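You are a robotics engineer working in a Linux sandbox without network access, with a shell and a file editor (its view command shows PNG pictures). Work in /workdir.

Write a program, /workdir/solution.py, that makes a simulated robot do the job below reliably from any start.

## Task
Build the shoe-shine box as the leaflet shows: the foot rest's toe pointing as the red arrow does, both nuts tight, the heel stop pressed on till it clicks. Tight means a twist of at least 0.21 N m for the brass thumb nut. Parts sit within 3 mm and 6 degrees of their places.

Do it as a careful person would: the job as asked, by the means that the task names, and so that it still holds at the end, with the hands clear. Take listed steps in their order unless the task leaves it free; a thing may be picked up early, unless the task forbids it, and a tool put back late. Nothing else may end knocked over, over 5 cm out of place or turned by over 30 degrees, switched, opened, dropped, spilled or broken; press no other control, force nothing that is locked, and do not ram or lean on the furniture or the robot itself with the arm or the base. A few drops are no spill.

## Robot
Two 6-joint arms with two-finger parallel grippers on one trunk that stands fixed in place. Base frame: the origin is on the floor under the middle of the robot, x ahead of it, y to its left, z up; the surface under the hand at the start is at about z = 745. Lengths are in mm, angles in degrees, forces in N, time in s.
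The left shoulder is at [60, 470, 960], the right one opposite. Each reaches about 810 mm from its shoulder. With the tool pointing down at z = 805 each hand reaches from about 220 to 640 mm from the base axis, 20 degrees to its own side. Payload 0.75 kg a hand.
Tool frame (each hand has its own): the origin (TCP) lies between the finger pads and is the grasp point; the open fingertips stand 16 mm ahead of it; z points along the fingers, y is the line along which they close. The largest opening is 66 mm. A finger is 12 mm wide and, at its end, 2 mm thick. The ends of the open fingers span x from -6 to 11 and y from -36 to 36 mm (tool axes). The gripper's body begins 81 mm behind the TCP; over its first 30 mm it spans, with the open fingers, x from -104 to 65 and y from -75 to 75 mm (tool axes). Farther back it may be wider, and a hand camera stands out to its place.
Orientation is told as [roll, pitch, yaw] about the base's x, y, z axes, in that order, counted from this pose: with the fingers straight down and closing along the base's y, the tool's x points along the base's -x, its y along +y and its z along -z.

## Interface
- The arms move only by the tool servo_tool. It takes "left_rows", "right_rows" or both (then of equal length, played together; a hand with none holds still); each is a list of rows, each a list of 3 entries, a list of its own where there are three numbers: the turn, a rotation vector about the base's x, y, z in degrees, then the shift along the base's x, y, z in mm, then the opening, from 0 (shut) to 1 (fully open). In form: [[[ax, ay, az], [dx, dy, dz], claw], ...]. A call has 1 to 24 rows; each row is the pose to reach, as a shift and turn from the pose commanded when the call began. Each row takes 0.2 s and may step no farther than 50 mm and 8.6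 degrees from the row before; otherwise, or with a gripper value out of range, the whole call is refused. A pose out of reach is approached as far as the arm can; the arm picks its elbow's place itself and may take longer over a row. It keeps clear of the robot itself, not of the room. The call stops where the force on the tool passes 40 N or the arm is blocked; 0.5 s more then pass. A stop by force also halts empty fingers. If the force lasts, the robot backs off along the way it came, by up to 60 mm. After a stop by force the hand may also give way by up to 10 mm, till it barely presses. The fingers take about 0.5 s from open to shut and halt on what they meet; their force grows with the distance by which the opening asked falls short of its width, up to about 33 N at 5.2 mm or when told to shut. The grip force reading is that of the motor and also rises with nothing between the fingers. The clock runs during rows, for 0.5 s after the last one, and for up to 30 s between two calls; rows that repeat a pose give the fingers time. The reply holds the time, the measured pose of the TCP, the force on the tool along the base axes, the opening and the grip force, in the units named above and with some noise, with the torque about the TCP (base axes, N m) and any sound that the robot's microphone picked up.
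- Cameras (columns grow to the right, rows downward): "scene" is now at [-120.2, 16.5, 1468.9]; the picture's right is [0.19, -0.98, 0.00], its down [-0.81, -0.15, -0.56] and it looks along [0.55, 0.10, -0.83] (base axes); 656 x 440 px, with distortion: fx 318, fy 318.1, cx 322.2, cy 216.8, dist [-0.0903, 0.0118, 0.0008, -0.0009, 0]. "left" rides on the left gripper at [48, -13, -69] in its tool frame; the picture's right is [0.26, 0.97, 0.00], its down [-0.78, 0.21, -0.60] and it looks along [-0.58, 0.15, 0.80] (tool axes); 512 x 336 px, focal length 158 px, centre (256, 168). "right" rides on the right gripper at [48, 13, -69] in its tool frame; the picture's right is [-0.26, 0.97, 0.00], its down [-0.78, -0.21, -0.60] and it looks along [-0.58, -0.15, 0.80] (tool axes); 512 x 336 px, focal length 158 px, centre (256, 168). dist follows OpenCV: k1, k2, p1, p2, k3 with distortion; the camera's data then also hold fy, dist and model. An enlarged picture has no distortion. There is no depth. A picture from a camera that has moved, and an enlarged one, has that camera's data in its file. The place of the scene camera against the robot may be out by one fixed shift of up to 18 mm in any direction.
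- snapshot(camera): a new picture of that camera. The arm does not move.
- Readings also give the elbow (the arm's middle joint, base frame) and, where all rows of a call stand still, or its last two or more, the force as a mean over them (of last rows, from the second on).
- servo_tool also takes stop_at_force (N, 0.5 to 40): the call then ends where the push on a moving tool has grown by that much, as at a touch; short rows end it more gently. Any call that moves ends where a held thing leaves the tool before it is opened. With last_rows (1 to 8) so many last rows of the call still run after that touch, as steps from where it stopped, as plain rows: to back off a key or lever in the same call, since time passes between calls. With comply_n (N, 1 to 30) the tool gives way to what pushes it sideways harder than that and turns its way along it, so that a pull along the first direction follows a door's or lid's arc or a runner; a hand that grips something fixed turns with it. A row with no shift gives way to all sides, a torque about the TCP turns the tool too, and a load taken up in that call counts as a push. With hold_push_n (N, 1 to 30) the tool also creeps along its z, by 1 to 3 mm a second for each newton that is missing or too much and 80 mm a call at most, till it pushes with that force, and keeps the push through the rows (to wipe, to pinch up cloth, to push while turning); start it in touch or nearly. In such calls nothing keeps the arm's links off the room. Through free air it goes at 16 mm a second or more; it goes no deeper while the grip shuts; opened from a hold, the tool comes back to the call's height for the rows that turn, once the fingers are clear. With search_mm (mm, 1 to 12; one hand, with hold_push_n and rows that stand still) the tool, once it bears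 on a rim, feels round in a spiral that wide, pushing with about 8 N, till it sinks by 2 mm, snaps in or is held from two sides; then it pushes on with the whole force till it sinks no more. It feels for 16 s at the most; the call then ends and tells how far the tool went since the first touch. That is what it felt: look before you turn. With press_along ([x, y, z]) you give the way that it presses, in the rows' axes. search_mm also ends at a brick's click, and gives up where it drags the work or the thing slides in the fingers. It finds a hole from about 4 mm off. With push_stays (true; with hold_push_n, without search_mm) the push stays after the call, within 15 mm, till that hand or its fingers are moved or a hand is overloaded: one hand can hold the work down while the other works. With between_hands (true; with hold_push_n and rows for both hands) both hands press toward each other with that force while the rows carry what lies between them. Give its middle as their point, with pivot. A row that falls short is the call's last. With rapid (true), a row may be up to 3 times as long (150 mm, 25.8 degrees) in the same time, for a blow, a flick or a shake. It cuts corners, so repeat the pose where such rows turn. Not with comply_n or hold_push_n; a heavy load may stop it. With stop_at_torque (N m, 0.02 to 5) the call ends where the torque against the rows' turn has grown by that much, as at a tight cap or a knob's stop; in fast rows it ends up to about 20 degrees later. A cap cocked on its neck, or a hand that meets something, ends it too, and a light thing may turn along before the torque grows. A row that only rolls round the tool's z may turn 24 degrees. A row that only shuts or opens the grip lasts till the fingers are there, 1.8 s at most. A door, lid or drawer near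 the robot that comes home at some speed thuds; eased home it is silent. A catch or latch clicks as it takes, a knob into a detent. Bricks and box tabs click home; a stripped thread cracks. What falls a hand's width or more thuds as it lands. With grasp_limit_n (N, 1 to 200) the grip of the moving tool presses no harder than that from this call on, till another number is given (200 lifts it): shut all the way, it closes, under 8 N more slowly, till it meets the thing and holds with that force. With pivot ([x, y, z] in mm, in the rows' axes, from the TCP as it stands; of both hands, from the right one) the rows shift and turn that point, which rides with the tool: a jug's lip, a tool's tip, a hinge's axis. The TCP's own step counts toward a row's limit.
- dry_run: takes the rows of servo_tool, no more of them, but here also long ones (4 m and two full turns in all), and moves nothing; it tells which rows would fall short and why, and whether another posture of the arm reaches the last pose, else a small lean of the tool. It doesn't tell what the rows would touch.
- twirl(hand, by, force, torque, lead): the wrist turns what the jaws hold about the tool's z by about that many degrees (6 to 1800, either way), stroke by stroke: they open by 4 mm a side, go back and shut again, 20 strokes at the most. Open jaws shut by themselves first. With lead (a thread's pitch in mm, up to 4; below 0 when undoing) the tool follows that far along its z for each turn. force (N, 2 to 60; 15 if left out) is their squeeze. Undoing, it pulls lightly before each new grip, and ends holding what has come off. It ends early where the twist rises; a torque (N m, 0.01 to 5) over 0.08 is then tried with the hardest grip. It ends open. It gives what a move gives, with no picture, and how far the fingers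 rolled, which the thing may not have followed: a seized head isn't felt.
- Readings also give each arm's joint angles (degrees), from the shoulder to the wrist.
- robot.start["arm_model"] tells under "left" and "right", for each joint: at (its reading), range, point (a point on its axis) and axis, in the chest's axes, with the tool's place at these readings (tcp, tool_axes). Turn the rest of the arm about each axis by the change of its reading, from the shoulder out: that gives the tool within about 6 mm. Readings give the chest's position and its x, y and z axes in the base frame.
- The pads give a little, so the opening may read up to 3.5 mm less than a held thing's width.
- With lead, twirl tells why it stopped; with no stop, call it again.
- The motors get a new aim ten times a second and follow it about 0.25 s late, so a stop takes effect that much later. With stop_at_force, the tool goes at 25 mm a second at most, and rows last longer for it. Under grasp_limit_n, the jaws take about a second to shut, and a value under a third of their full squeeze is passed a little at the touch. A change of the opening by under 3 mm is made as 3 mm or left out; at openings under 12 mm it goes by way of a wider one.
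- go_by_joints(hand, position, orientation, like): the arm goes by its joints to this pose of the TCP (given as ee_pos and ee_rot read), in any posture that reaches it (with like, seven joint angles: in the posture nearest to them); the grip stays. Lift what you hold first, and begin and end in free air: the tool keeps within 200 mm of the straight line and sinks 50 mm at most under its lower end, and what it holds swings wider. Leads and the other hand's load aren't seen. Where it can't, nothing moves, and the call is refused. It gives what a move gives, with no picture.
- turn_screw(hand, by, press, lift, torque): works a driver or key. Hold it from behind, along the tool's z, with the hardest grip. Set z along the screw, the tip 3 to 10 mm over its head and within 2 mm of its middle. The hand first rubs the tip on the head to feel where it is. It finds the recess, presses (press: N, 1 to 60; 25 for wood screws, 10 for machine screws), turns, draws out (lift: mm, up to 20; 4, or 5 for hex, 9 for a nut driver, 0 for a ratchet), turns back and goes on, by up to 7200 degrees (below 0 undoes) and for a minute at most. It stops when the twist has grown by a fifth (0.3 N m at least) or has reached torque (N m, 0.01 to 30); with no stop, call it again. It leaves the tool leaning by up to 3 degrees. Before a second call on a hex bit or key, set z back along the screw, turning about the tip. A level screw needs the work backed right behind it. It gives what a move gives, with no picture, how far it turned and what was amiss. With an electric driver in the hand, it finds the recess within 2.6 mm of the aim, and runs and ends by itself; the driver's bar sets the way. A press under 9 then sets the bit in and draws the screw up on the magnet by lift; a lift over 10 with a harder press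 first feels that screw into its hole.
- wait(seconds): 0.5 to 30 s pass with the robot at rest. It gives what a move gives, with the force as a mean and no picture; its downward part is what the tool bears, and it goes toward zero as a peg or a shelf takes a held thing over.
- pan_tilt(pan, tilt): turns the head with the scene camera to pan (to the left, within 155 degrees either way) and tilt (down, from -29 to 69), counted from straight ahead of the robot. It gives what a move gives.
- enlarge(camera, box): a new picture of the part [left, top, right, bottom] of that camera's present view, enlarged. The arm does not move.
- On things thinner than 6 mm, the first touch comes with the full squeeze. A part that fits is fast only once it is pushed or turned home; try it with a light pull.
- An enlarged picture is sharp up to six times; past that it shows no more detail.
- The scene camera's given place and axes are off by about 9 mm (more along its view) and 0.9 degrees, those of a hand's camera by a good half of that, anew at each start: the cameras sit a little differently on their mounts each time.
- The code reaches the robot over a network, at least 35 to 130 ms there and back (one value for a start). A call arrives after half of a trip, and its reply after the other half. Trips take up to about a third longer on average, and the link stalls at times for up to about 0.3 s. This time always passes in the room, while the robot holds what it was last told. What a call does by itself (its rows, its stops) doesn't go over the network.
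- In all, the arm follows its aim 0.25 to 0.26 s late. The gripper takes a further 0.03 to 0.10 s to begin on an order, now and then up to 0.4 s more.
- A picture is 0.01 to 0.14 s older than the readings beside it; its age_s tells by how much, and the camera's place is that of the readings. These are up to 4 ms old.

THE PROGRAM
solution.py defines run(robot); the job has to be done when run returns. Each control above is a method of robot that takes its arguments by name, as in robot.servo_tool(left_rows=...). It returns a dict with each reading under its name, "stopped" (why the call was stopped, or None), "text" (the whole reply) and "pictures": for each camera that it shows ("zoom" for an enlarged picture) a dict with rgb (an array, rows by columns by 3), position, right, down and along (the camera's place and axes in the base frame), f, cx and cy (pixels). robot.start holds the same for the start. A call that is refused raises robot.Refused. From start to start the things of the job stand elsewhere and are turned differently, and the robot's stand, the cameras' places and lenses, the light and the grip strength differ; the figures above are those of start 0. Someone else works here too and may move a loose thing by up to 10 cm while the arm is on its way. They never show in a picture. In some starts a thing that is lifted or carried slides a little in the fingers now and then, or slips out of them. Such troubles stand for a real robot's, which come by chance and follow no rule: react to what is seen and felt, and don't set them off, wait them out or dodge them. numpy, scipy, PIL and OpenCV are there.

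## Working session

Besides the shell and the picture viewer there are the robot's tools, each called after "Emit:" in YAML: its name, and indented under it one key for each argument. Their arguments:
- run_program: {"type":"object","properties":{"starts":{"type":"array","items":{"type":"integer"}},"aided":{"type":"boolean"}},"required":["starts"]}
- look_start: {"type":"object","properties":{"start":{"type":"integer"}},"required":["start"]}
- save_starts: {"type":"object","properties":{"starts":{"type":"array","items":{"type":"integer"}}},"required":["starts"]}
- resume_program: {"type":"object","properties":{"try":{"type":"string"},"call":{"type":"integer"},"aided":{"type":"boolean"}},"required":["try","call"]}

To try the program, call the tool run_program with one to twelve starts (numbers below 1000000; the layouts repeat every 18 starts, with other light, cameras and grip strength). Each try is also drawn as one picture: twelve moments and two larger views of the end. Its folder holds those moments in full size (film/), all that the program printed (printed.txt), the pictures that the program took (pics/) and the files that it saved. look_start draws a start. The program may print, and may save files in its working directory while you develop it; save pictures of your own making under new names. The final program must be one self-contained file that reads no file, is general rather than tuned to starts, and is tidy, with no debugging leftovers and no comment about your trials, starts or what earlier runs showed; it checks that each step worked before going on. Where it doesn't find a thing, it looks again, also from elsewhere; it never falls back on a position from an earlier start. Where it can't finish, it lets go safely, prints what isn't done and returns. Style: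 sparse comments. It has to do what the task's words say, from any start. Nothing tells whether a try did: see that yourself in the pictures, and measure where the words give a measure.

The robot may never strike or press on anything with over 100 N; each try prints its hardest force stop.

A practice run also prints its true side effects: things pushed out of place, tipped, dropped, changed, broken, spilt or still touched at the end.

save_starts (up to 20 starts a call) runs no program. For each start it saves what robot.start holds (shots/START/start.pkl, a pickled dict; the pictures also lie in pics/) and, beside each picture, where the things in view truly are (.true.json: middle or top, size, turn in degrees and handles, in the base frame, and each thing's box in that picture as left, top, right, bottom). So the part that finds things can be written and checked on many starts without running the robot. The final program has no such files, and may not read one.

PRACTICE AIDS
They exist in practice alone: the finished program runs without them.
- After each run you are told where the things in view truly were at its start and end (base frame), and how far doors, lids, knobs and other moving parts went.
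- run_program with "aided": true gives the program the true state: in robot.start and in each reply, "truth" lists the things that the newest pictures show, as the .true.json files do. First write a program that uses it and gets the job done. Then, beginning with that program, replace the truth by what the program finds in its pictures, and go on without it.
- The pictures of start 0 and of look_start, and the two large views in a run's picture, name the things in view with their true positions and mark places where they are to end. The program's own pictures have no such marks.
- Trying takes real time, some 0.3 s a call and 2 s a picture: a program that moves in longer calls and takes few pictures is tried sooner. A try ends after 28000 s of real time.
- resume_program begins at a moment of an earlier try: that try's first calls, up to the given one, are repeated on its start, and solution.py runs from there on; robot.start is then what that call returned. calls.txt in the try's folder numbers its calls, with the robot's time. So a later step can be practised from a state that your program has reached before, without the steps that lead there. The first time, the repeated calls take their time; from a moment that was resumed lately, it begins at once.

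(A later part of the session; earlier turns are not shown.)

```bash
cd /workdir && cat src/c_vision.py src/d_find.py
```

```text
# ---------------------------------------------------------------- fitting models to pictures

class View:
    """An undistorted picture, the frame of its camera and what may hide things in it."""

    def __init__(self, picture, frame, cloth=None, blockers=()):
        self.frame, self.cloth, self.blockers = frame, cloth, list(blockers)
        self.f, self.centre = picture["f"], np.array([picture["cx"], picture["cy"]]) - 0.5
        self.rgb = cv2.GaussianBlur(picture["rgb"].astype(np.float32), (0, 0), 0.8)
        self.size = np.array(self.rgb.shape[1::-1])

    def project(self, p):
        return self.centre + self.f * p[..., :2] / np.maximum(p[..., 2:], 1.0)

    def pixels(self, points):
        return self.project(apply(inv(self.frame.world), points))

    def holds(self, uv, margin=0):
        return ((uv >= margin) & (uv <= self.size - 1 - margin)).all(-1)

    def rays(self, uv):
        return unit(np.c_[(uv - self.centre) / self.f, np.ones(len(uv))]) @ self.frame.world[:3, :3].T

    def colours(self, uv, image=None):
        uv = uv.astype(np.float32)
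        return cv2.remap(self.rgb if image is None else image, uv[..., 0], uv[..., 1], cv2.INTER_LINEAR,
                         borderMode=cv2.BORDER_REPLICATE)

    def trace(self, uv, things, blocked=True):
        """Distance, material and surface normal of what each pixel shows."""
        eye, rays = self.frame.world[:3, 3], self.rays(uv)
        depth = (eye[2] - TABLE_Z + 2) / np.maximum(-rays[:, 2], 1e-3)
        material, normal = np.full(len(uv), CLOTH), np.tile(UP, (len(uv), 1))
        for thing in itertools.chain(things, self.blockers if blocked else ()):
            M, model = thing.world, thing.model
            to_centre = apply(M, model.centre) - eye
            near = np.nonzero(to_centre @ to_centre - np.maximum(rays @ to_centre, 0) ** 2 < model.radius ** 2)[0]
            if len(near):
                t, plane = model.cast((eye - M[:3, 3]) @ M[:3, :3], rays[near] @ M[:3, :3])
                hit = t < depth[near]
                near, plane = near[hit], plane[hit]
                depth[near], material[near] = t[hit], model.material[model.owner[plane]]
                normal[near] = model.planes[plane, :3] @ M[:3, :3].T
        return depth, material, normal


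def tone(rgb):
    """Two hue coordinates and the brightness, all logarithmic."""
    c = np.log(rgb + 6.0)
    return np.stack([c[..., 0] - c[..., 1], c[..., 2] - c[..., 1], c.mean(-1)], -1)


def cloth_hue(view):
    x, y = np.meshgrid(np.arange(240, 700, 8), np.arange(-440, 560, 8))
    uv = view.pixels(np.c_[x.ravel(), y.ravel(), np.full(x.size, TABLE_Z)])
    t = tone(view.colours(uv[view.holds(uv, 3)][None]))[0]
    t = t[t[:, 2] > 4]
    return np.r_[np.median(t[t[:, 0] < np.percentile(t[:, 0], 10) + 0.08], axis=0)[:2], 0]


def likeness(view, rgb, material):
    """From 0 to 1: how well the colours suit the materials, with hues judged against the table's cloth."""
    if view.cloth is None:
        return np.ones(rgb.shape[:-1])
    d = (TONE_ROOT[material] @ (tone(rgb) - view.cloth - TONE_MEAN[material])[..., None])[..., 0]
    return 1 / (1 + ((d * d).sum(-1) / 16) ** 2)


def materials(view, rgb):
    """The probability of each material, along a new last axis."""
    t = (tone(rgb) - view.cloth).astype(np.float32)
    odds = np.full(t.shape[:-1] + (len(TONES),), 1e-9, np.float32)
    for m in (CLOTH, PINE, WALNUT, RED, BRASS, BLACK, BIRCH, PAPER):
        d = (t - TONE_MEAN[m].astype(np.float32)) @ TONE_ROOT[m].T.astype(np.float32)
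        odds[..., m] = np.linalg.det(TONE_ROOT[m]) ** 0.7 / (1 + (d * d).sum(-1) / 6) ** 4
    return odds / odds.sum(-1, keepdims=True)


class Edges:
    """Points on a thing's visible edges and how much each place along their normals looks like that edge."""

    def __init__(self, view, thing, things, reach, most=350):
        self.view, self.thing, self.reach, self.count = view, thing, reach, 0
        model, M = thing.model, inv(view.frame.world) @ thing.world
        to_eye = inv(M)[:3, 3] - model.points
        front_a, front_b = (to_eye * model.side_a).sum(1) > 0, (to_eye * model.side_b).sum(1) > 0
        i = np.nonzero(np.where(model.smooth, front_a != front_b, front_a | front_b))[0]
        p = apply(M, model.points[i])
        uv = view.project(p)
        step = view.project(p + model.steps[i] @ M[:3, :3].T) - uv
        length = norm(step, axis=1) * (view.holds(uv, 5) & (p[:, 2] > 20))
        keep = np.diff(np.cumsum(length) // max(3.0, length.sum() / (3 * most)), prepend=0) > 0
        if not keep.any():
            return
        i, p, uv, along = i[keep], p[keep], uv[keep], unit(step[keep])
        across = along[:, ::-1] * [1, -1]
        things = [thing] + [t for t in things if t is not thing]
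        depth, material, normal = view.trace(np.vstack([uv, uv - 2.5 * across, uv + 2.5 * across]), things)
        material, normal = material.reshape(3, -1)[1:], normal.reshape(3, -1, 3)[1:]
        keep = (depth[:len(uv)] > norm(p, axis=1) - 0.4) & (material != ROBOT).all(0)
        keep &= (material[0] != material[1]) | ((normal[0] * normal[1]).sum(1) < 0.8)
        keep = np.nonzero(keep)[0]
        keep = keep[::len(keep) // most + 1]
        self.count = len(keep)
        if self.count:
            self.index, self.p, self.uv, self.across = i[keep], p[keep], uv[keep], across[keep]
            self.material, self.normal = material[:, keep], normal[:, keep]
            self.search(along[keep])

    def search(self, along):
        view, offsets = self.view, np.arange(-self.reach - 3, self.reach + 4)
        grid = self.uv[:, None] + offsets[:, None] * self.across[:, None]
        rgb = sum(view.colours(grid + s * along[:, None]) for s in (-2, 0, 2)) / 3
        slope = norm(rgb[:, 2:] - rgb[:, :-2], axis=2)
        lo, mid, hi = slope[:, 1:-3], slope[:, 2:-2], slope[:, 3:-1]
        before, after = rgb[:, :-6], rgb[:, 6:]
        contrast = norm(after - before, axis=2) / (0.06 * np.minimum(before, after).mean(2) + 7)
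        score = ((mid >= lo) & (mid > hi) & view.holds(grid[:, 3:-3], 2)) * contrast ** 3 / (1 + contrast ** 3)
        score *= np.minimum(mid / (0.25 * norm(after - before, axis=2) + 1e-6), 1) ** 2
        for side, rgb in enumerate((before, after)):
            material = self.material[side][:, None]
            floor = np.where(material == CLOTH, 0.3, 0.1)
            score *= floor + (1 - floor) * likeness(view, rgb, material)
        rise = self.normal[1, :, 2] - self.normal[0, :, 2]
        lit = (self.material[0] == self.material[1]) & (abs(rise) > 0.7)
        score[lit[:, None] & ((after - before).sum(2) * rise[:, None] < 0)] *= 0.2
        best, rows = np.argsort(-score, axis=1)[:, :4], np.arange(self.count)[:, None]
        self.weight = score[rows, best]
        self.offset = best - self.reach + np.clip(0.5 * (hi - lo) / np.maximum(2 * mid - lo - hi, 1e-6), -0.5, 0.5)[rows, best]

    def jacobian(self, frames):
        view, p = self.view, self.p
        camera = view.frame.world
        pull = np.c_[self.across, -(self.across * p[:, :2]).sum(1) / p[:, 2]] * (view.f / p[:, 2:])
        columns = []
        for frame in frames:
            sign = (frame in self.thing.chain()) - (frame in view.frame.chain())
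            M = inv(frame.world) @ camera
            force = sign * pull @ M[:3, :3].T
            columns += [force, np.cross(apply(M, p), force)]
        return np.hstack(columns)

    def support(self, within=1.3):
        """Number of points that have their edge where the model puts it."""
        return (self.weight * np.exp(-0.5 * (self.offset / within) ** 2)).max(1).sum() if self.count else 0.0

    def share(self, within=1.3):
        return self.support(within) / max(self.count, 12)


def settle(J, offset, weight, info, pull, x, widths):
    """Robust least squares, narrowing in on the edge candidates."""
    for width in widths:
        w = weight * np.exp(-0.5 * ((offset - (J @ x)[:, None]) / width) ** 2)
        total = w.sum(1)
        trust = total / (total + 0.1) / max(width, 2.0) ** 2
        H = (J.T * trust) @ J + info
        x = np.linalg.solve(H, J.T @ (trust * (w * offset).sum(1) / (total + 1e-9)) + pull)
    return x, H, np.log1p(w.max(1) / 0.1).sum()


def fit(pairs, free, things=(), reach=None, rounds=(6, 4)):
    """Moves the free frames until the models lie on the pictures' edges.

    pairs: (view, thing); free: frame -> six standard deviations or a covariance, in its own axes.
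    Returns the edges of each pair and the covariance of the frames.
    """
    frames = list(free)
    prior = [frame.local for frame in frames]
    cov = block_diag(*[np.diag(s ** 2) if s.ndim == 1 else s for s in free.values()]) + 1e-12 * np.eye(6 * len(frames))
    H = info = inv(cov)
    for k, span in enumerate(((reach,) if reach else ()) + rounds):
        edges = [e for e in (Edges(view, thing, things, span) for view, thing in pairs) if e.count]
        if not edges:
            break
        J = np.vstack([e.jacobian(frames) for e in edges])
        offset, weight = np.vstack([e.offset for e in edges]), np.vstack([e.weight for e in edges])
        away = np.concatenate([untwist(inv(M) @ frame.local) for M, frame in zip(prior, frames)])
        starts, widths = [np.zeros(len(info))], [2.5, 2, 1.5, 1.2, 1.2]
        if reach and k == 0:
            trials = np.random.default_rng(0).standard_normal((1500, len(info))) @ np.linalg.cholesky(cov).T
            some = slice(None, None, len(J) // 250 + 1)
            width = max(reach / 9, 2.0)
            miss = (offset[some] - (trials @ J[some].T)[..., None]).astype(np.float32) / width
            votes = (weight[some].astype(np.float32) / (1 + miss * miss) ** 2).max(2).sum(1)
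            starts += list(trials[np.argsort(-votes)[:7]])
            widths = [width * 1.3, width, width, width * 0.7, 2.5, 2, 2, 1.5]
        results = [settle(J, offset, weight, info, -info @ away, x, widths) for x in starts]
        x, H, _ = max(results, key=lambda r: r[2] - 3 * (r[0] + away) @ info @ (r[0] + away))
        for frame, v in zip(frames, x.reshape(-1, 6)):
            frame.local = frame.local @ twist(v)
    return [Edges(view, thing, things, 4) for view, thing in pairs], inv(H)


def mosaic(tiles, f=1000.0):
    """Joins enlarged pictures from one camera pose."""
    ends = [(np.array([[0, 0], t["rgb"].shape[1::-1]]) - [t["cx"], t["cy"]]) * f / t["f"] for t in tiles]
    low, high = np.floor(np.min(ends, (0, 1))), np.max(ends, (0, 1))
    rgb = np.zeros((*(high - low).astype(int)[::-1], 3), np.uint8)
    for tile, (corner, _) in sorted(zip(tiles, ends), key=lambda pair: pair[0]["f"]):
        k = f / tile["f"]
        cv2.warpAffine(tile["rgb"], np.c_[k * np.eye(2), corner - low + (k - 1) / 2], rgb.shape[1::-1], rgb,
                       cv2.INTER_LINEAR, cv2.BORDER_TRANSPARENT)
    return dict(tiles[0], rgb=rgb, f=f, cx=-low[0], cy=-low[1])


# ---------------------------------------------------------------- finding things on the table

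LOOKS_LIKE = np.eye(len(TONES), dtype=np.float32)
for _material, _seen_as, _weight in ((PINE, BIRCH, 0.8), (PINE, BRASS, 0.6), (WALNUT, BIRCH, 0.4), (WALNUT, PAPER, 0.25),
                                     (BIRCH, PINE, 0.5), (BIRCH, WALNUT, 0.4), (STEEL, slice(1, None), 0.7), (HOLE, slice(1, None), 0.7)):
    LOOKS_LIKE[_material, _seen_as] = _weight


def family(thing, things):
    return [thing] + [t for t in things if t is not thing and thing in t.chain()]


def rest_on(kind, R, x, y, ground=TABLE_Z):
    """The pose with this turn whose middle is over (x, y) and whose lowest point is on the ground."""
    model = MODELS[kind]
    centre = R @ model.centre
    return pose((x - centre[0], y - centre[1], ground - (model.corners @ R[2]).min()), R)


def loose(thing, shift, turn, lift=0.2, tilt=0.1):
    """Covariance, in the thing's own axes, of a pose that is mostly free along the table."""
    R, c = thing.world[:3, :3].T, thing.model.centre
    J = np.block([[R, np.cross(np.eye(3), c) @ R], [np.zeros((3, 3)), R]])
    return J @ np.diag(spread((shift, shift, lift), (tilt, tilt, turn)) ** 2) @ J.T


def leeway(thing):
    """How far a resting thing may be off in height and tilt: a leaning one more."""
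    return (3, 6) if abs(wrap(acos(thing.world[2, 2]), np.pi / 2)) > 4 * DEG else (0.2, 0.1)


def colour_share(view, thing, things):
    """How well the colours suit the thing where it should show, and how much of it shows."""
    corners = view.pixels(apply(thing.world, thing.model.corners))
    uv = np.random.default_rng(0).uniform(corners.min(0), corners.max(0), (400, 2))
    depth, material, _ = view.trace(uv, [thing], False)
    own = material != CLOTH
    shown = own & view.holds(uv) & (view.trace(uv, [t for t in things if t is not thing])[0] > depth)
    if shown.sum() < 5:
        return 0.0, 0.0
    odds = materials(view, view.colours(uv[shown][None]))[0]
    return (odds * LOOKS_LIKE[material[shown]]).sum(1).mean(), shown.sum() / own.sum()


class Survey:
    """A view laid flat on the table's plane, searched by colour and outline."""

    CELL, LOW, HIGH = 2.5, np.array([150, -760]), np.array([1100, 860])

    def __init__(self, view, table=None):
        self.view, self.eye = view, view.frame.world[:3, 3]
        x, y = np.meshgrid(*[np.arange(a, b, self.CELL) for a, b in zip(self.LOW, self.HIGH)], indexing="ij")
        p = apply(inv(view.frame.world), np.stack([x, y, np.full_like(x, TABLE_Z)], -1))
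        uv = view.project(p)
        self.seen = view.holds(uv) & (p[..., 2] > 20)
        self.odds = np.zeros((*x.shape, len(TONES)), np.float32)
        self.odds[self.seen] = materials(view, view.colours(uv)[self.seen])
        self.table = self.outline_of(CLOTH, 3) if table is None else table
        self.seen &= ~self.cover(view.blockers)

    def outline_of(self, material, size, within=1):
        mask = cv2.morphologyEx(((self.odds[..., material] > 0.7) * within).astype(np.uint8), cv2.MORPH_OPEN, np.ones((size, size)))
        contour = max(cv2.findContours(mask, cv2.RETR_EXTERNAL, cv2.CHAIN_APPROX_SIMPLE)[0], key=cv2.contourArea)
        return (cv2.convexHull(contour)[:, 0, ::-1] * self.CELL + self.LOW).astype(np.float32)

    def cells(self, points):
        scale = (self.eye[2] - TABLE_Z) / np.maximum(self.eye[2] - points[..., 2:], 10)
        return (self.eye[:2] + (points[..., :2] - self.eye[:2]) * scale - self.LOW) / self.CELL

    def above(self, cell, z):
        return self.eye[:2] + (cell * self.CELL + self.LOW - self.eye[:2]) * (self.eye[2] - z) / (self.eye[2] - TABLE_Z)

    def fill(self, outlines):
        mask = np.zeros(self.seen.shape, np.uint8)
        for cells in outlines:
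            cv2.fillConvexPoly(mask, cv2.convexHull(np.clip(cells[:, ::-1], -9e3, 9e3).round().astype(np.int32)), 1)
        return mask > 0

    def cover(self, things):
        return self.fill(self.cells(apply(t.world, p)) for t in things for p in t.model.solids)

    def leaflet(self):
        inside = cv2.erode(self.fill([(self.table - self.LOW) / self.CELL]).astype(np.uint8), np.ones((21, 21)))
        inside = inside * (cv2.blur(self.odds[..., CLOTH], (5, 5)) < 0.03)
        hull = self.outline_of(PAPER, 2, inside)
        sides = np.roll(hull, -1, 0) - hull
        k = np.argmax(abs(sides[:, 1]) * (hull[:, 0] < hull[:, 0].min() + 90))
        yaw = wrap(np.arctan2(-sides[k, 0], sides[k, 1]), np.pi)
        local = (hull - hull[k]) @ rot_z(yaw)[:2, :2]
        front = local[local[:, 0] < 25, 1]
        return flat(*hull[k], TABLE_Z, yaw) @ flat(0, (front.min() + front.max()) / 2)

    def candidates(self, thing, things, count):
        """The likeliest (turn, cell) of the thing among what the other things leave unexplained."""
        kin = family(thing, things)
        others = [t for t in things if t not in kin]
        own = thing.model.material[0]
        evidence = self.odds @ LOOKS_LIKE[[t.model.material[0] for t in kin]].max(0)
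        evidence *= 1 - 0.4 * self.cover([t for t in others if t.kind == "leaflet"])
        evidence = np.where(self.cover([t for t in others if t.kind in ("rack", "floor")]),
                            self.odds[..., own] * (1, 0.3)[own in (PINE, BIRCH)], evidence)
        hidden = self.cover([t for t in others if t.kind not in ("rack", "floor", "leaflet")]) | ~self.seen
        inner, outer = (cv2.blur(np.where(hidden, fill, evidence), (2, 2)) for fill in (0.3, 0.1))
        stride = 1 + (thing.model.radius > 40) + (thing.model.radius > 140)
        seeds = cv2.blur(outer, (5, 5)) * self.fill([(self.table - self.LOW) / self.CELL])
        seeds = np.argwhere(seeds[::stride, ::stride] > 0.25) * stride
        shape = np.vstack([apply(inv(thing.world) @ t.world, t.model.body) for t in kin]) - thing.model.centre
        tiles, found = seeds // 40, []
        for tile in np.unique(tiles, axis=0):
            cells = seeds[(tiles == tile).all(1)]
            for rest in RESTS.get(thing.kind, [np.eye(3)]):
                upright, body = rest[2, 2] > 0.99, shape @ rest.T
                height = TABLE_Z - body[:, 2].min()
                centre = np.r_[self.above(cells.mean(0), height), height]
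                period = np.pi * {"post": 0.5, "rack": 2}.get(upright and thing.kind, 1)
                steps = 1 if upright and thing.kind in ROUND else int(period * norm(body[:, :2], axis=1).max() / (4 + 2 * stride)) + 2
                for yaw in np.arange(steps) * period / steps:
                    at = cells[:, None] + self.template(self.cells(centre + body @ rot_z(yaw).T) - cells.mean(0), 1 + stride / 2)
                    at = np.ravel_multi_index((at[..., 0], at[..., 1]), inner.shape, mode="clip")
                    score = inner.take(at[:, :64]).mean(1) - 0.7 * outer.take(at[:, 64:]).mean(1)
                    found += [(score[k] + 0.04 * upright, rot_z(yaw) @ rest, cells[k]) for k in np.argsort(-score)[:2]]
        chosen = []
        for score, R, cell in sorted(found, key=lambda f: -f[0]):
            if score < 0.2 or len(chosen) == count:
                break
            near = [S for S, c in chosen if norm(cell - c) * self.CELL < 12 + 0.1 * thing.model.radius]
            if not any(abs(R[2, 2] - S[2, 2]) < 0.5 and (thing.kind in ROUND + ("post",) or np.trace(R @ S.T) > 2.5) for S in near):
                chosen.append((R, cell))
        return chosen

    @staticmethod
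    def template(cells, margin):
        """64 cells inside an outline and 32 just outside."""
        hull = cv2.convexHull(cells.astype(np.float32))[:, 0]
        hull = np.vstack([hull, hull[:1]])
        arc = np.r_[0, np.cumsum(norm(np.diff(hull, axis=0), axis=1))]
        ring = np.stack([np.interp(np.arange(32) * arc[-1] / 32, arc, c) for c in hull.T], 1)
        out = unit((np.roll(ring, -1, 0) - np.roll(ring, 1, 0))[:, ::-1] * [1, -1]) * margin
        return np.vstack([ring - out, 0.6 * ring + 0.4 * ring.mean(0), ring + 1.2 * out]).round().astype(int)

    def poses(self, thing, things, count):
        others = [t for t in things if thing not in t.chain()]
        for R, cell in self.candidates(thing, things, count):
            height = rest_on(thing.kind, R, 0, 0)[2, 3] + R[2] @ thing.model.centre
            for rise in (0, 6, 18, 21):
                x, y = self.above(cell, height + rise)
                if abs(ground_at(x, y, others) - TABLE_Z - rise) < 2 or rise == 0 and ground_at(x, y, others) < TABLE_Z + 7:
                    for turn in HALF_TURNS[:1 + (thing.kind in ("foot rest", "floor") or R[2, 2] < 0.9)]:
                        yield rest_on(thing.kind, turn[:3, :3] @ R, x, y, TABLE_Z + rise)


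def judge(thing, things, views, reach=None):
    """Fits the thing, with what it carries, to the views and tells from 0 to 1 how well it fits."""
    kin = family(thing, things)
    others = [t for t in things if t not in kin]
    tilt = acos(thing.world[2, 2])
    leaning = leeway(thing)[0] > 1
    free = loose(thing, 5, 5 if thing.model.radius > 70 else 14, *leeway(thing))
    edges, _ = fit([(v, t) for v in views for t in kin], {thing: free}, others + kin, reach, (4,))
    colours, shown = np.array([colour_share(e.view, e.thing, others + kin) for e in edges]).T
    if shown.max() < 0.1 or any(gap(thing.model, thing.world, t.model, t.world, 0) < -4.5 for t in others):
        return 0.0
    score = np.average(np.sqrt([e.share() for e in edges] * colours), weights=shown)
    return score * shown.max() ** 0.25 * (0.85 if leaning else 0.92 if tilt > 0.5 else 1)


def arrow_end(floor, views):
    spots = [apply(floor.world @ M, (47, -86.2, 18)) for M in HALF_TURNS]
    return np.argmax(sum(materials(v, v.colours(v.pixels(spots)[None]))[0, :, RED] * v.holds(v.pixels(spots)) for v in views))


def locate(lost, things, surveys):
    """Finds the lost things among the known ones, the surest first; returns those that stay lost."""
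    views, lost = [s.view for s in surveys], list(lost)
    for least in (0.66, 0.5, 0.4):
        known = [t for t in things if not set(lost) & set(t.chain())]
        options = []
        for thing in {t.kind: t for t in lost}.values():
            present, before = known + family(thing, things), thing.local
            count = 2 + 2 * sum(t.kind == thing.kind for t in lost) * (1 + (thing.kind in RESTS)) - (thing.model.radius > 150)
            for survey in surveys:
                for M in list(survey.poses(thing, present, count)):
                    thing.local = M
                    score = judge(thing, present, views, int(11 * survey.view.f / (survey.eye[2] - TABLE_Z)))
                    if score > least:
                        options.append((score + 0.0005 * thing.model.radius, thing.kind, thing.local, surveys[0].cover([thing])))
            thing.local = before
        taken = np.zeros_like(surveys[0].seen)
        for _, kind, M, mask in sorted(options, key=lambda o: -o[0]):
            thing = next((t for t in lost if t.kind == kind), None)
            if thing and (mask & taken).sum() < 0.4 * mask.sum():
                thing.local, taken = M, taken | mask
                lost.remove(thing)
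                if kind == "floor":
                    thing.local = M @ HALF_TURNS[arrow_end(thing, views)]
        if not lost:
            break
    return lost


def ground_at(x, y, things):
    """The height of the table, or of the floor or rack, under a point."""
    tops = [TABLE_Z]
    for thing in things:
        if thing.kind in ("rack", "floor"):
            eye = apply(inv(thing.world), (x, y, TABLE_Z + 30))
            tops.append(TABLE_Z + 30 - thing.model.cast(eye, -UP[None])[0][0])
    return max(tops)
```

```bash
cd /workdir && cat src/e_arm.py
```

```text
# ---------------------------------------------------------------- the arms

UPPER, BEND, FOREARM, WRIST = np.hypot(59.5, 300), np.arctan2(59.5, 300), 300.0, 199.75
JOINT_LOW, JOINT_HIGH = np.array([[-110, -80, 13, -105, 8, -165], [110, 69.3, 170, 105, 124, 165]]) * DEG
TIP = np.array([4.0, 0.0, 16.0])
BODY = Model(box((-38, 15), 150, (-105, -72), ROBOT), box((-40, 42), 84, (-200, -62), ROBOT), box((33, 67), 66, (-105, -58), ROBOT),
             box((-104, -35), 60, (-135, -81), ROBOT), box(100, 110, (-250, -150), ROBOT), step=6.0)
LINK = Model(box(90, 100, (-45, 320), ROBOT), step=12.0)
BASE_PLATE = Frame(np.eye(4), model=Model(box((-200, 183), 1200, (700, 838), ROBOT), step=20.0))
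EYE = np.eye(4)
HAND_SIZE = np.array([512, 336])
TREMOR, BEATS = np.array([0.22, 0.3, 0.35, 0.3, 0.3, 0.3]) * DEG, np.array([4, 2, 2, 5, 6, 7])


class Setback(Exception):
    """A step that failed in a way that a fresh look may mend."""


@functools.lru_cache(None)
def blind_fingers(width):
    return fingers(width, ROBOT)


class Arm:
    """Joint angles are the readings plus calibrated offsets; `bias` is what the last look found left over at the tool."""

    def __init__(self, name):
        self.name, self.side = name, 1 if name == "left" else -1
        self.shoulder = np.array([60.0, 470 * self.side, 960])
        along = unit(np.array([-0.578, 0.1535 * self.side, 0.8015]))
        down = unit(np.cross(along, [0.2565 * self.side, 0.9665, 0]))
        self.mount = pose((47.84, -12.63 * self.side, -69.04), np.c_[np.cross(down, along), down, along])
        self.offsets, self.bias, self.tool, self.held, self.cloth = np.zeros(6), EYE, Frame(EYE), None, None
        self.opening, self.aim, self.slack = 66.0, np.zeros(6), np.zeros(6)
        self.grasp, self.origin, self.held_width, self.tries = None, None, 0.0, 0
        # Per joint: what the gravity model leaves over and a factor on the friction band, with their covariance.
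        self.play = np.c_[np.zeros(6), np.ones(6)]
        self.play_cov = np.tile(np.diag([0.15 * DEG, 0.25]) ** 2, (6, 1, 1))

    def chain(self, q):
        R0 = rot_z(q[0])
        R1, R2 = R0 @ rot_y(q[1] + BEND), R0 @ rot_y(q[1] + q[2])
        elbow = self.shoulder + UPPER * R1[:, 2]
        R = R2 @ rot_z(q[3]) @ rot_y(q[4]) @ rot_z(q[5])
        return pose(self.shoulder, R1), pose(elbow, R2), pose(elbow + FOREARM * R2[:, 2] + WRIST * R[:, 2], R)

    def fk(self, q):
        return self.chain(q)[2]

    def jacobian(self, q):
        """In the tool's axes."""
        upper, fore, M = self.chain(q)
        wrist = M[:3, 3] - WRIST * M[:3, 2]
        axes = np.array([UP, upper[:3, 1], upper[:3, 1], fore[:3, 2], fore[:3, :3] @ rot_z(q[3])[:, 1], M[:3, 2]])
        lever = M[:3, 3] - np.array([self.shoulder, self.shoulder, fore[:3, 3], wrist, wrist, wrist])
        return np.vstack([M[:3, :3].T @ np.cross(axes, lever).T, M[:3, :3].T @ axes.T])

    def ik(self, M, draw_in=False):
        """Joint angles for a pose, or None; with draw_in, a pose out of reach is pulled toward the shoulder."""
        w = M[:3, 3] - WRIST * M[:3, 2] - self.shoulder
        r, most = np.hypot(w[0], w[1]), UPPER + FOREARM - (4.0 if draw_in else 0.3)
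        if r * r + w[2] ** 2 > most ** 2:
            if not draw_in or abs(w[2]) > most:
                return None
            r = np.sqrt(most ** 2 - w[2] ** 2)
        bend = acos((r * r + w[2] ** 2 - UPPER ** 2 - FOREARM ** 2) / (2 * UPPER * FOREARM))
        q0 = np.arctan2(w[1], w[0])
        q1 = np.arctan2(r, w[2]) - np.arctan2(FOREARM * np.sin(bend), UPPER + FOREARM * np.cos(bend)) - BEND
        R = (rot_z(q0) @ rot_y(q1 + bend + BEND)).T @ M[:3, :3]
        q = np.array([q0, q1, bend + BEND, np.arctan2(R[1, 2], R[0, 2]), acos(R[2, 2]), np.arctan2(R[2, 1], -R[2, 0])])
        within = np.clip(q, JOINT_LOW + self.offsets, JOINT_HIGH + self.offsets)
        return within if abs(q - within).max() <= 2.5 * DEG * draw_in else None

    def sag(self, q):
        """How far gravity draws each joint from its aim."""
        upper, fore, M = self.chain(q)
        out = np.array([np.cos(q[0]), np.sin(q[0]), 0])
        a, b, c = upper[:3, 2] @ out, fore[:3, 2] @ out, M[:3, 2] @ out
        elbow = 3.75 * b + 0.74 * c
        return np.array([0, 0.15 * (6.15 * a + elbow), 0.2 * elbow, 0, 0, 0]) * DEG

    def read(self, reply):
        name = self.name
        q = np.delete(reply[name + "_joint angles"], 2) * DEG * ([-1, 1, 1, -1, 1, -1] if self.side > 0 else 1)
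        M = pose(reply[name + "_ee_pos"], Rotation.from_euler("xyz", reply[name + "_ee_rot"], degrees=True).as_matrix() @ DOWN)
        scale = 1 / spread(0.03, 0.03)
        J = np.vstack([self.jacobian(q) * scale[:, None], np.eye(6) / (0.03 * DEG)])
        self.reading = q + np.linalg.lstsq(J, np.r_[untwist(inv(self.fk(q)) @ M) * scale, np.zeros(6)], rcond=None)[0]
        self.width, self.force = reply[name + "_grip_width"], np.array(reply[name + "_wrist_force"])
        self.tool.local = self.fk(self.q) @ self.bias

    @property
    def q(self):
        return self.reading + self.offsets

    @property
    def gripping(self):
        return self.width > 0.75 * self.held_width - 2.6

    def band(self, q):
        """The half width of each joint's friction band; the shoulder's grows with its load."""
        return np.array([0.24, 0.2, 0.42, 0.16, 0.14, 0.28]) * DEG + [0, 0.5 * abs(self.sag(q)[1]), 0, 0, 0, 0]

    def aim_for(self, q, slack):
        return q - self.offsets - self.sag(q) - self.play[:, 0] + self.play[:, 1] * self.band(q) * slack

    def aims(self, path):
        """Aims that take the joints along a path, each one leading its joint by the friction band."""
        aims, before = [], self.q
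        for q in path:
            self.slack = np.clip(self.slack + (q - before) / (0.025 * DEG), -1, 1)
            aims.append(self.aim_for(q, self.slack))
            before = q
        return aims

    def learn(self, start):
        """Updates the friction model after a move through free air."""
        miss, band = self.aim_for(self.q, self.slack) - self.aim, self.band(self.q)
        for j, travel in enumerate(self.reading - start):
            P = self.play_cov[j]
            P += np.diag([min(0.1 * abs(travel), 0.06 * DEG), 0.02]) ** 2
            if travel * self.slack[j] > 0.5 * DEG and abs(miss[j]) < 1.2 * DEG:
                h = np.array([1, -self.slack[j] * band[j]])
                gain = P @ h / (h @ P @ h + (0.15 * DEG + 0.1 * band[j] + 0.01 * abs(travel)) ** 2)
                self.play[j] += gain * miss[j]
                P -= np.outer(gain, h @ P)
        self.play[:, 1] = np.clip(self.play[:, 1], 0.4, 2)

    def shape(self, q, width):
        upper, fore, M = self.chain(q)
        return [(blind_fingers(round(width)), M), (BODY, M), (LINK, fore), (LINK, upper)]

    def solids(self, q=None):
        return [Frame(M, model=model) for model, M in self.shape(self.q if q is None else q, self.width)]

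    def clearance(self, q, width, things, load=None, enough=30.0):
        """Least gap between the arm, with a (model, pose in the tool) load, and the things or the table."""
        shape = self.shape(q, width)[:3]
        shape += [(load[0], shape[0][1] @ load[1])] if load else []
        least = enough
        for k, (model, M) in enumerate(shape):
            extra = (0, 4, 10, 0)[k]
            low = (model.corners @ M[2, :3]).min() + M[2, 3]
            least = min(least, low - TABLE_Z - extra)
            for thing in things + [BASE_PLATE]:
                W = thing.world
                if least > -3 and low - extra - least < W[2, 3] + (thing.model.body @ W[2, :3]).max() + 130 * (thing.kind == "floor"):
                    least = min(least, gap(model, M, thing.model, W, max(least, 0) + extra) - extra)
        return least

    def strain(self, q):
        """How much a posture costs in precision."""
        tilt = acos(-self.fk(q)[2, 2]) / DEG
        near_limit = np.maximum(1 - np.minimum(q - JOINT_LOW, JOINT_HIGH - q) / (np.array([1, 5, 28, 25, 18, 12]) * DEG), 0)
        return (tilt / 45) ** 2 + 3 * (near_limit ** 2).sum() + 0.05 * abs(q[5])

    def line(self, A, B, step=12.0):
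        """Joint path of a straight move, with a short first row to take up the slack."""
        length = max(norm(B[:3, 3] - A[:3, 3]), 250 * norm(rotvec(B[:3, :3] @ A[:3, :3].T)))
        n = int(length / step) + 1
        shares = ([0.7 / length] if length / n > 2.5 else []) + [(k + 1) / n for k in range(n)]
        return [self.ik(blend(A, B, s) @ inv(self.bias), True) for s in shares]

    def sweep(self, a, b, step=36.0):
        """Joint path of a move that is straight in the joints."""
        poses = [self.fk(a + (b - a) * k / 4) for k in range(5)]
        length = 4 * max(max(norm(B[:3, 3] - A[:3, 3]), 330 * norm(rotvec(B[:3, :3] @ A[:3, :3].T))) for A, B in zip(poses, poses[1:]))
        n = int(length / step) + 1
        return [a + (b - a) * (k + 1) / n for k in range(n)]

    def rise(self, q, things, load, least):
        """Postures above this one, 20 mm apart, as far up as they are free."""
        path, M = [q], self.fk(q)
        while len(path) < 17:
            q = self.ik(raised(M, 20 * len(path)), True)
            if q is None or self.clearance(q, self.opening, things, load, 12) < least:
                return
            path.append(q)
            yield q

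    def route(self, goal, things):
        """A free joint path to the goal: up, across and down, as low as it can be."""
        load = self.held and (self.held.model, self.held.local)
        ends = [self.clearance(q, self.opening, things, load, 19) - 1 for q in (self.q, goal)]
        across = self.sweep(self.q, goal, 15)
        if len(across) < 9 and all(self.clearance(q, self.opening, things, load, 19) > min(ends) for q in across):
            return self.sweep(self.q, goal)
        up, down = ([q] + list(self.rise(q, things, load, min(end, 6))) for q, end in zip((self.q, goal), ends))
        free = [[k for k, q in enumerate(side) if self.clearance(q, self.opening, things, load, 19) > 18] for side in (up, down)]
        for i, j in sorted(itertools.product(*[ks[::2] + ks[-1:] for ks in free]), key=lambda ij: sum(ij) + max(ij)):
            across = self.sweep(up[i], down[j], 18)
            if all(self.clearance(q, self.opening, things, load, 19) > 18 for q in across[len(across) // 2::-1] + across[len(across) // 2:]):
                return up[1:i + 1] + up[i:i + 1] * (i > 0) + self.sweep(up[i], down[j]) + down[j::-1] * (j > 0)
        return None


class Rig:
    """The robot: both arms and the three cameras."""

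    def __init__(self, robot):
        self.robot, self.arms = robot, [Arm("left"), Arm("right")]
        self.head, self.lens, self.cloth = Frame(EYE), None, None
        self.take(robot.start)

    def take(self, reply):
        self.reply = reply
        for arm in self.arms:
            arm.read(reply)

    def other(self, arm):
        return self.arms[arm is self.arms[0]]

    def send(self, aims, **options):
        """Plays joint aims, the same number for each arm given."""
        tracks = {arm: [arm.aim] + list(track) for arm, track in aims.items()}
        pieces = [1] + [max(len(arm.sweep(t[k], t[k + 1], 45)) for arm, t in tracks.items()) for k in range(len(next(iter(aims.values()))))]
        tracks = {arm: [t[k - 1] + (t[k] - t[k - 1]) * (i + 1) / pieces[k] for k in range(1, len(t)) for i in range(pieces[k])]
                  for arm, t in tracks.items()}
        for k in range(0, sum(pieces) - 1, 24):
            rows = {}
            for arm, track in tracks.items():
                A = arm.fk(arm.aim)
                rows[arm.name + "_rows"] = [[(rotvec(B[:3, :3] @ A[:3, :3].T) / DEG).tolist(), (B[:3, 3] - A[:3, 3]).tolist(), arm.opening / 66]
                                            for B in map(arm.fk, track[k:k + 24])]
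                arm.aim = track[k:k + 24][-1]
            self.take(self.robot.servo_tool(**rows, **options))
            if self.reply["stopped"]:
                for arm in tracks:
                    arm.aim, arm.slack = arm.reading.copy(), np.zeros(6)
                raise Setback("the %s arm was stopped: %s" % (" and ".join(a.name for a in tracks), self.reply["stopped"]))

    def follow(self, arm, path, free=True, **options):
        if not path or any(q is None for q in path):
            raise Setback("the %s arm has no free way" % arm.name)
        start = arm.reading
        self.send({arm: arm.aims(path)}, **options)
        if free:
            arm.learn(start)

    def straight(self, arm, M, step=12.0, free=True):
        self.follow(arm, arm.line(arm.tool.world, M, step), free)

    def settle(self, arm, M, points=(TIP,), within=1.5, tries=2):
        """Corrects until these points of the tool are where the pose M puts them."""
        for _ in range(tries):
            if norm(apply(M, points) - apply(arm.tool.world, points), axis=1).max() < within:
                break
            self.straight(arm, M)

    def shake(self, arm, poses, size=1.0):
        """Goes through the poses with trembling joints, which frees them of friction and lets a part find its hole."""
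        aims, k = [], np.arange(len(poses))
        sizes = np.minimum(np.minimum(k + 1, 2) / 2, k[::-1] / 5)
        for M, n, share in zip(poses, k, sizes):
            q = arm.ik(M @ inv(arm.bias), True)
            if q is None:
                raise Setback("the %s arm doesn't reach" % arm.name)
            aims.append(arm.aim_for(q, 0) + share * (arm.band(q) * arm.play[:, 1] + size * TREMOR) * (1 - 2 * (2 * n // BEATS % 2)) * [1, 1, -1, -1, 1, -1])
        arm.slack = np.zeros(6)
        self.send({arm: aims})

    def relax(self, arm):
        arm.slack = np.zeros(6)
        self.send({arm: [arm.aim_for(arm.q, arm.slack)]})

    def grip(self, arm, width, **options):
        arm.opening = float(np.clip(width, 0, 66))
        self.send({arm: [arm.aim] * 2}, **options)

    def reset(self, arm, q):
        """Goes by the joints, after which the commanded pose is known again."""
        arm.aim, arm.slack = arm.aim_for(q, 0), np.zeros(6)
        M = arm.fk(arm.aim)
        like = np.insert(arm.aim * ([-1, 1, 1, -1, 1, -1] if arm.side > 0 else 1), 2, 0) / DEG
        self.take(self.robot.go_by_joints(hand=arm.name, position=M[:3, 3].tolist(), like=like.tolist(),
                                          orientation=Rotation.from_matrix(M[:3, :3] @ DOWN).as_euler("xyz", degrees=True).tolist()))

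    def enlarge(self, camera, uv, size, zoom=6):
        low, high = uv.min(0), uv.max(0)
        half = size / 2 * np.clip(((high - low) / size).max(), 1 / zoom, 1)
        centre = np.clip((low + high) / 2, half, size - half)
        reply = self.robot.enlarge(camera=camera, box=[int(round(v)) for v in np.r_[centre - half, centre + half]])
        return reply["pictures"]["zoom"]

    def scene_picture(self, points):
        lens = self.lens
        p = apply(inv(self.head.world), points)
        xy = p[:, :2] / p[:, 2:]
        r2 = (xy * xy).sum(1, keepdims=True)
        uv = lens["f"] * xy * (1 + lens["dist"][0] * r2 + lens["dist"][1] * r2 * r2) + [lens["cx"], lens["cy"]]
        return self.enlarge("scene", uv, np.array(lens["rgb"].shape[1::-1]))

    def scene_view(self, picture, frame=None):
        return View(picture, frame or self.head, self.cloth, self.arms[0].solids() + self.arms[1].solids() + [BASE_PLATE])

    def hand_view(self, arm, points):
        """An enlarged picture that holds the points; it is valid until the arm moves."""
        camera = Frame(arm.mount, arm.tool)
        p = apply(inv(camera.world), points)
        uv = np.clip(HAND_SIZE / 2 + 157.8 * p[:, :2] / np.maximum(p[:, 2:], 10), 0, HAND_SIZE)
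        blockers = [Frame(EYE, arm.tool, blind_fingers(round(arm.width))), BASE_PLATE] + self.other(arm).solids()
        return View(self.enlarge(arm.name, uv, HAND_SIZE), camera, arm.cloth, blockers)
```

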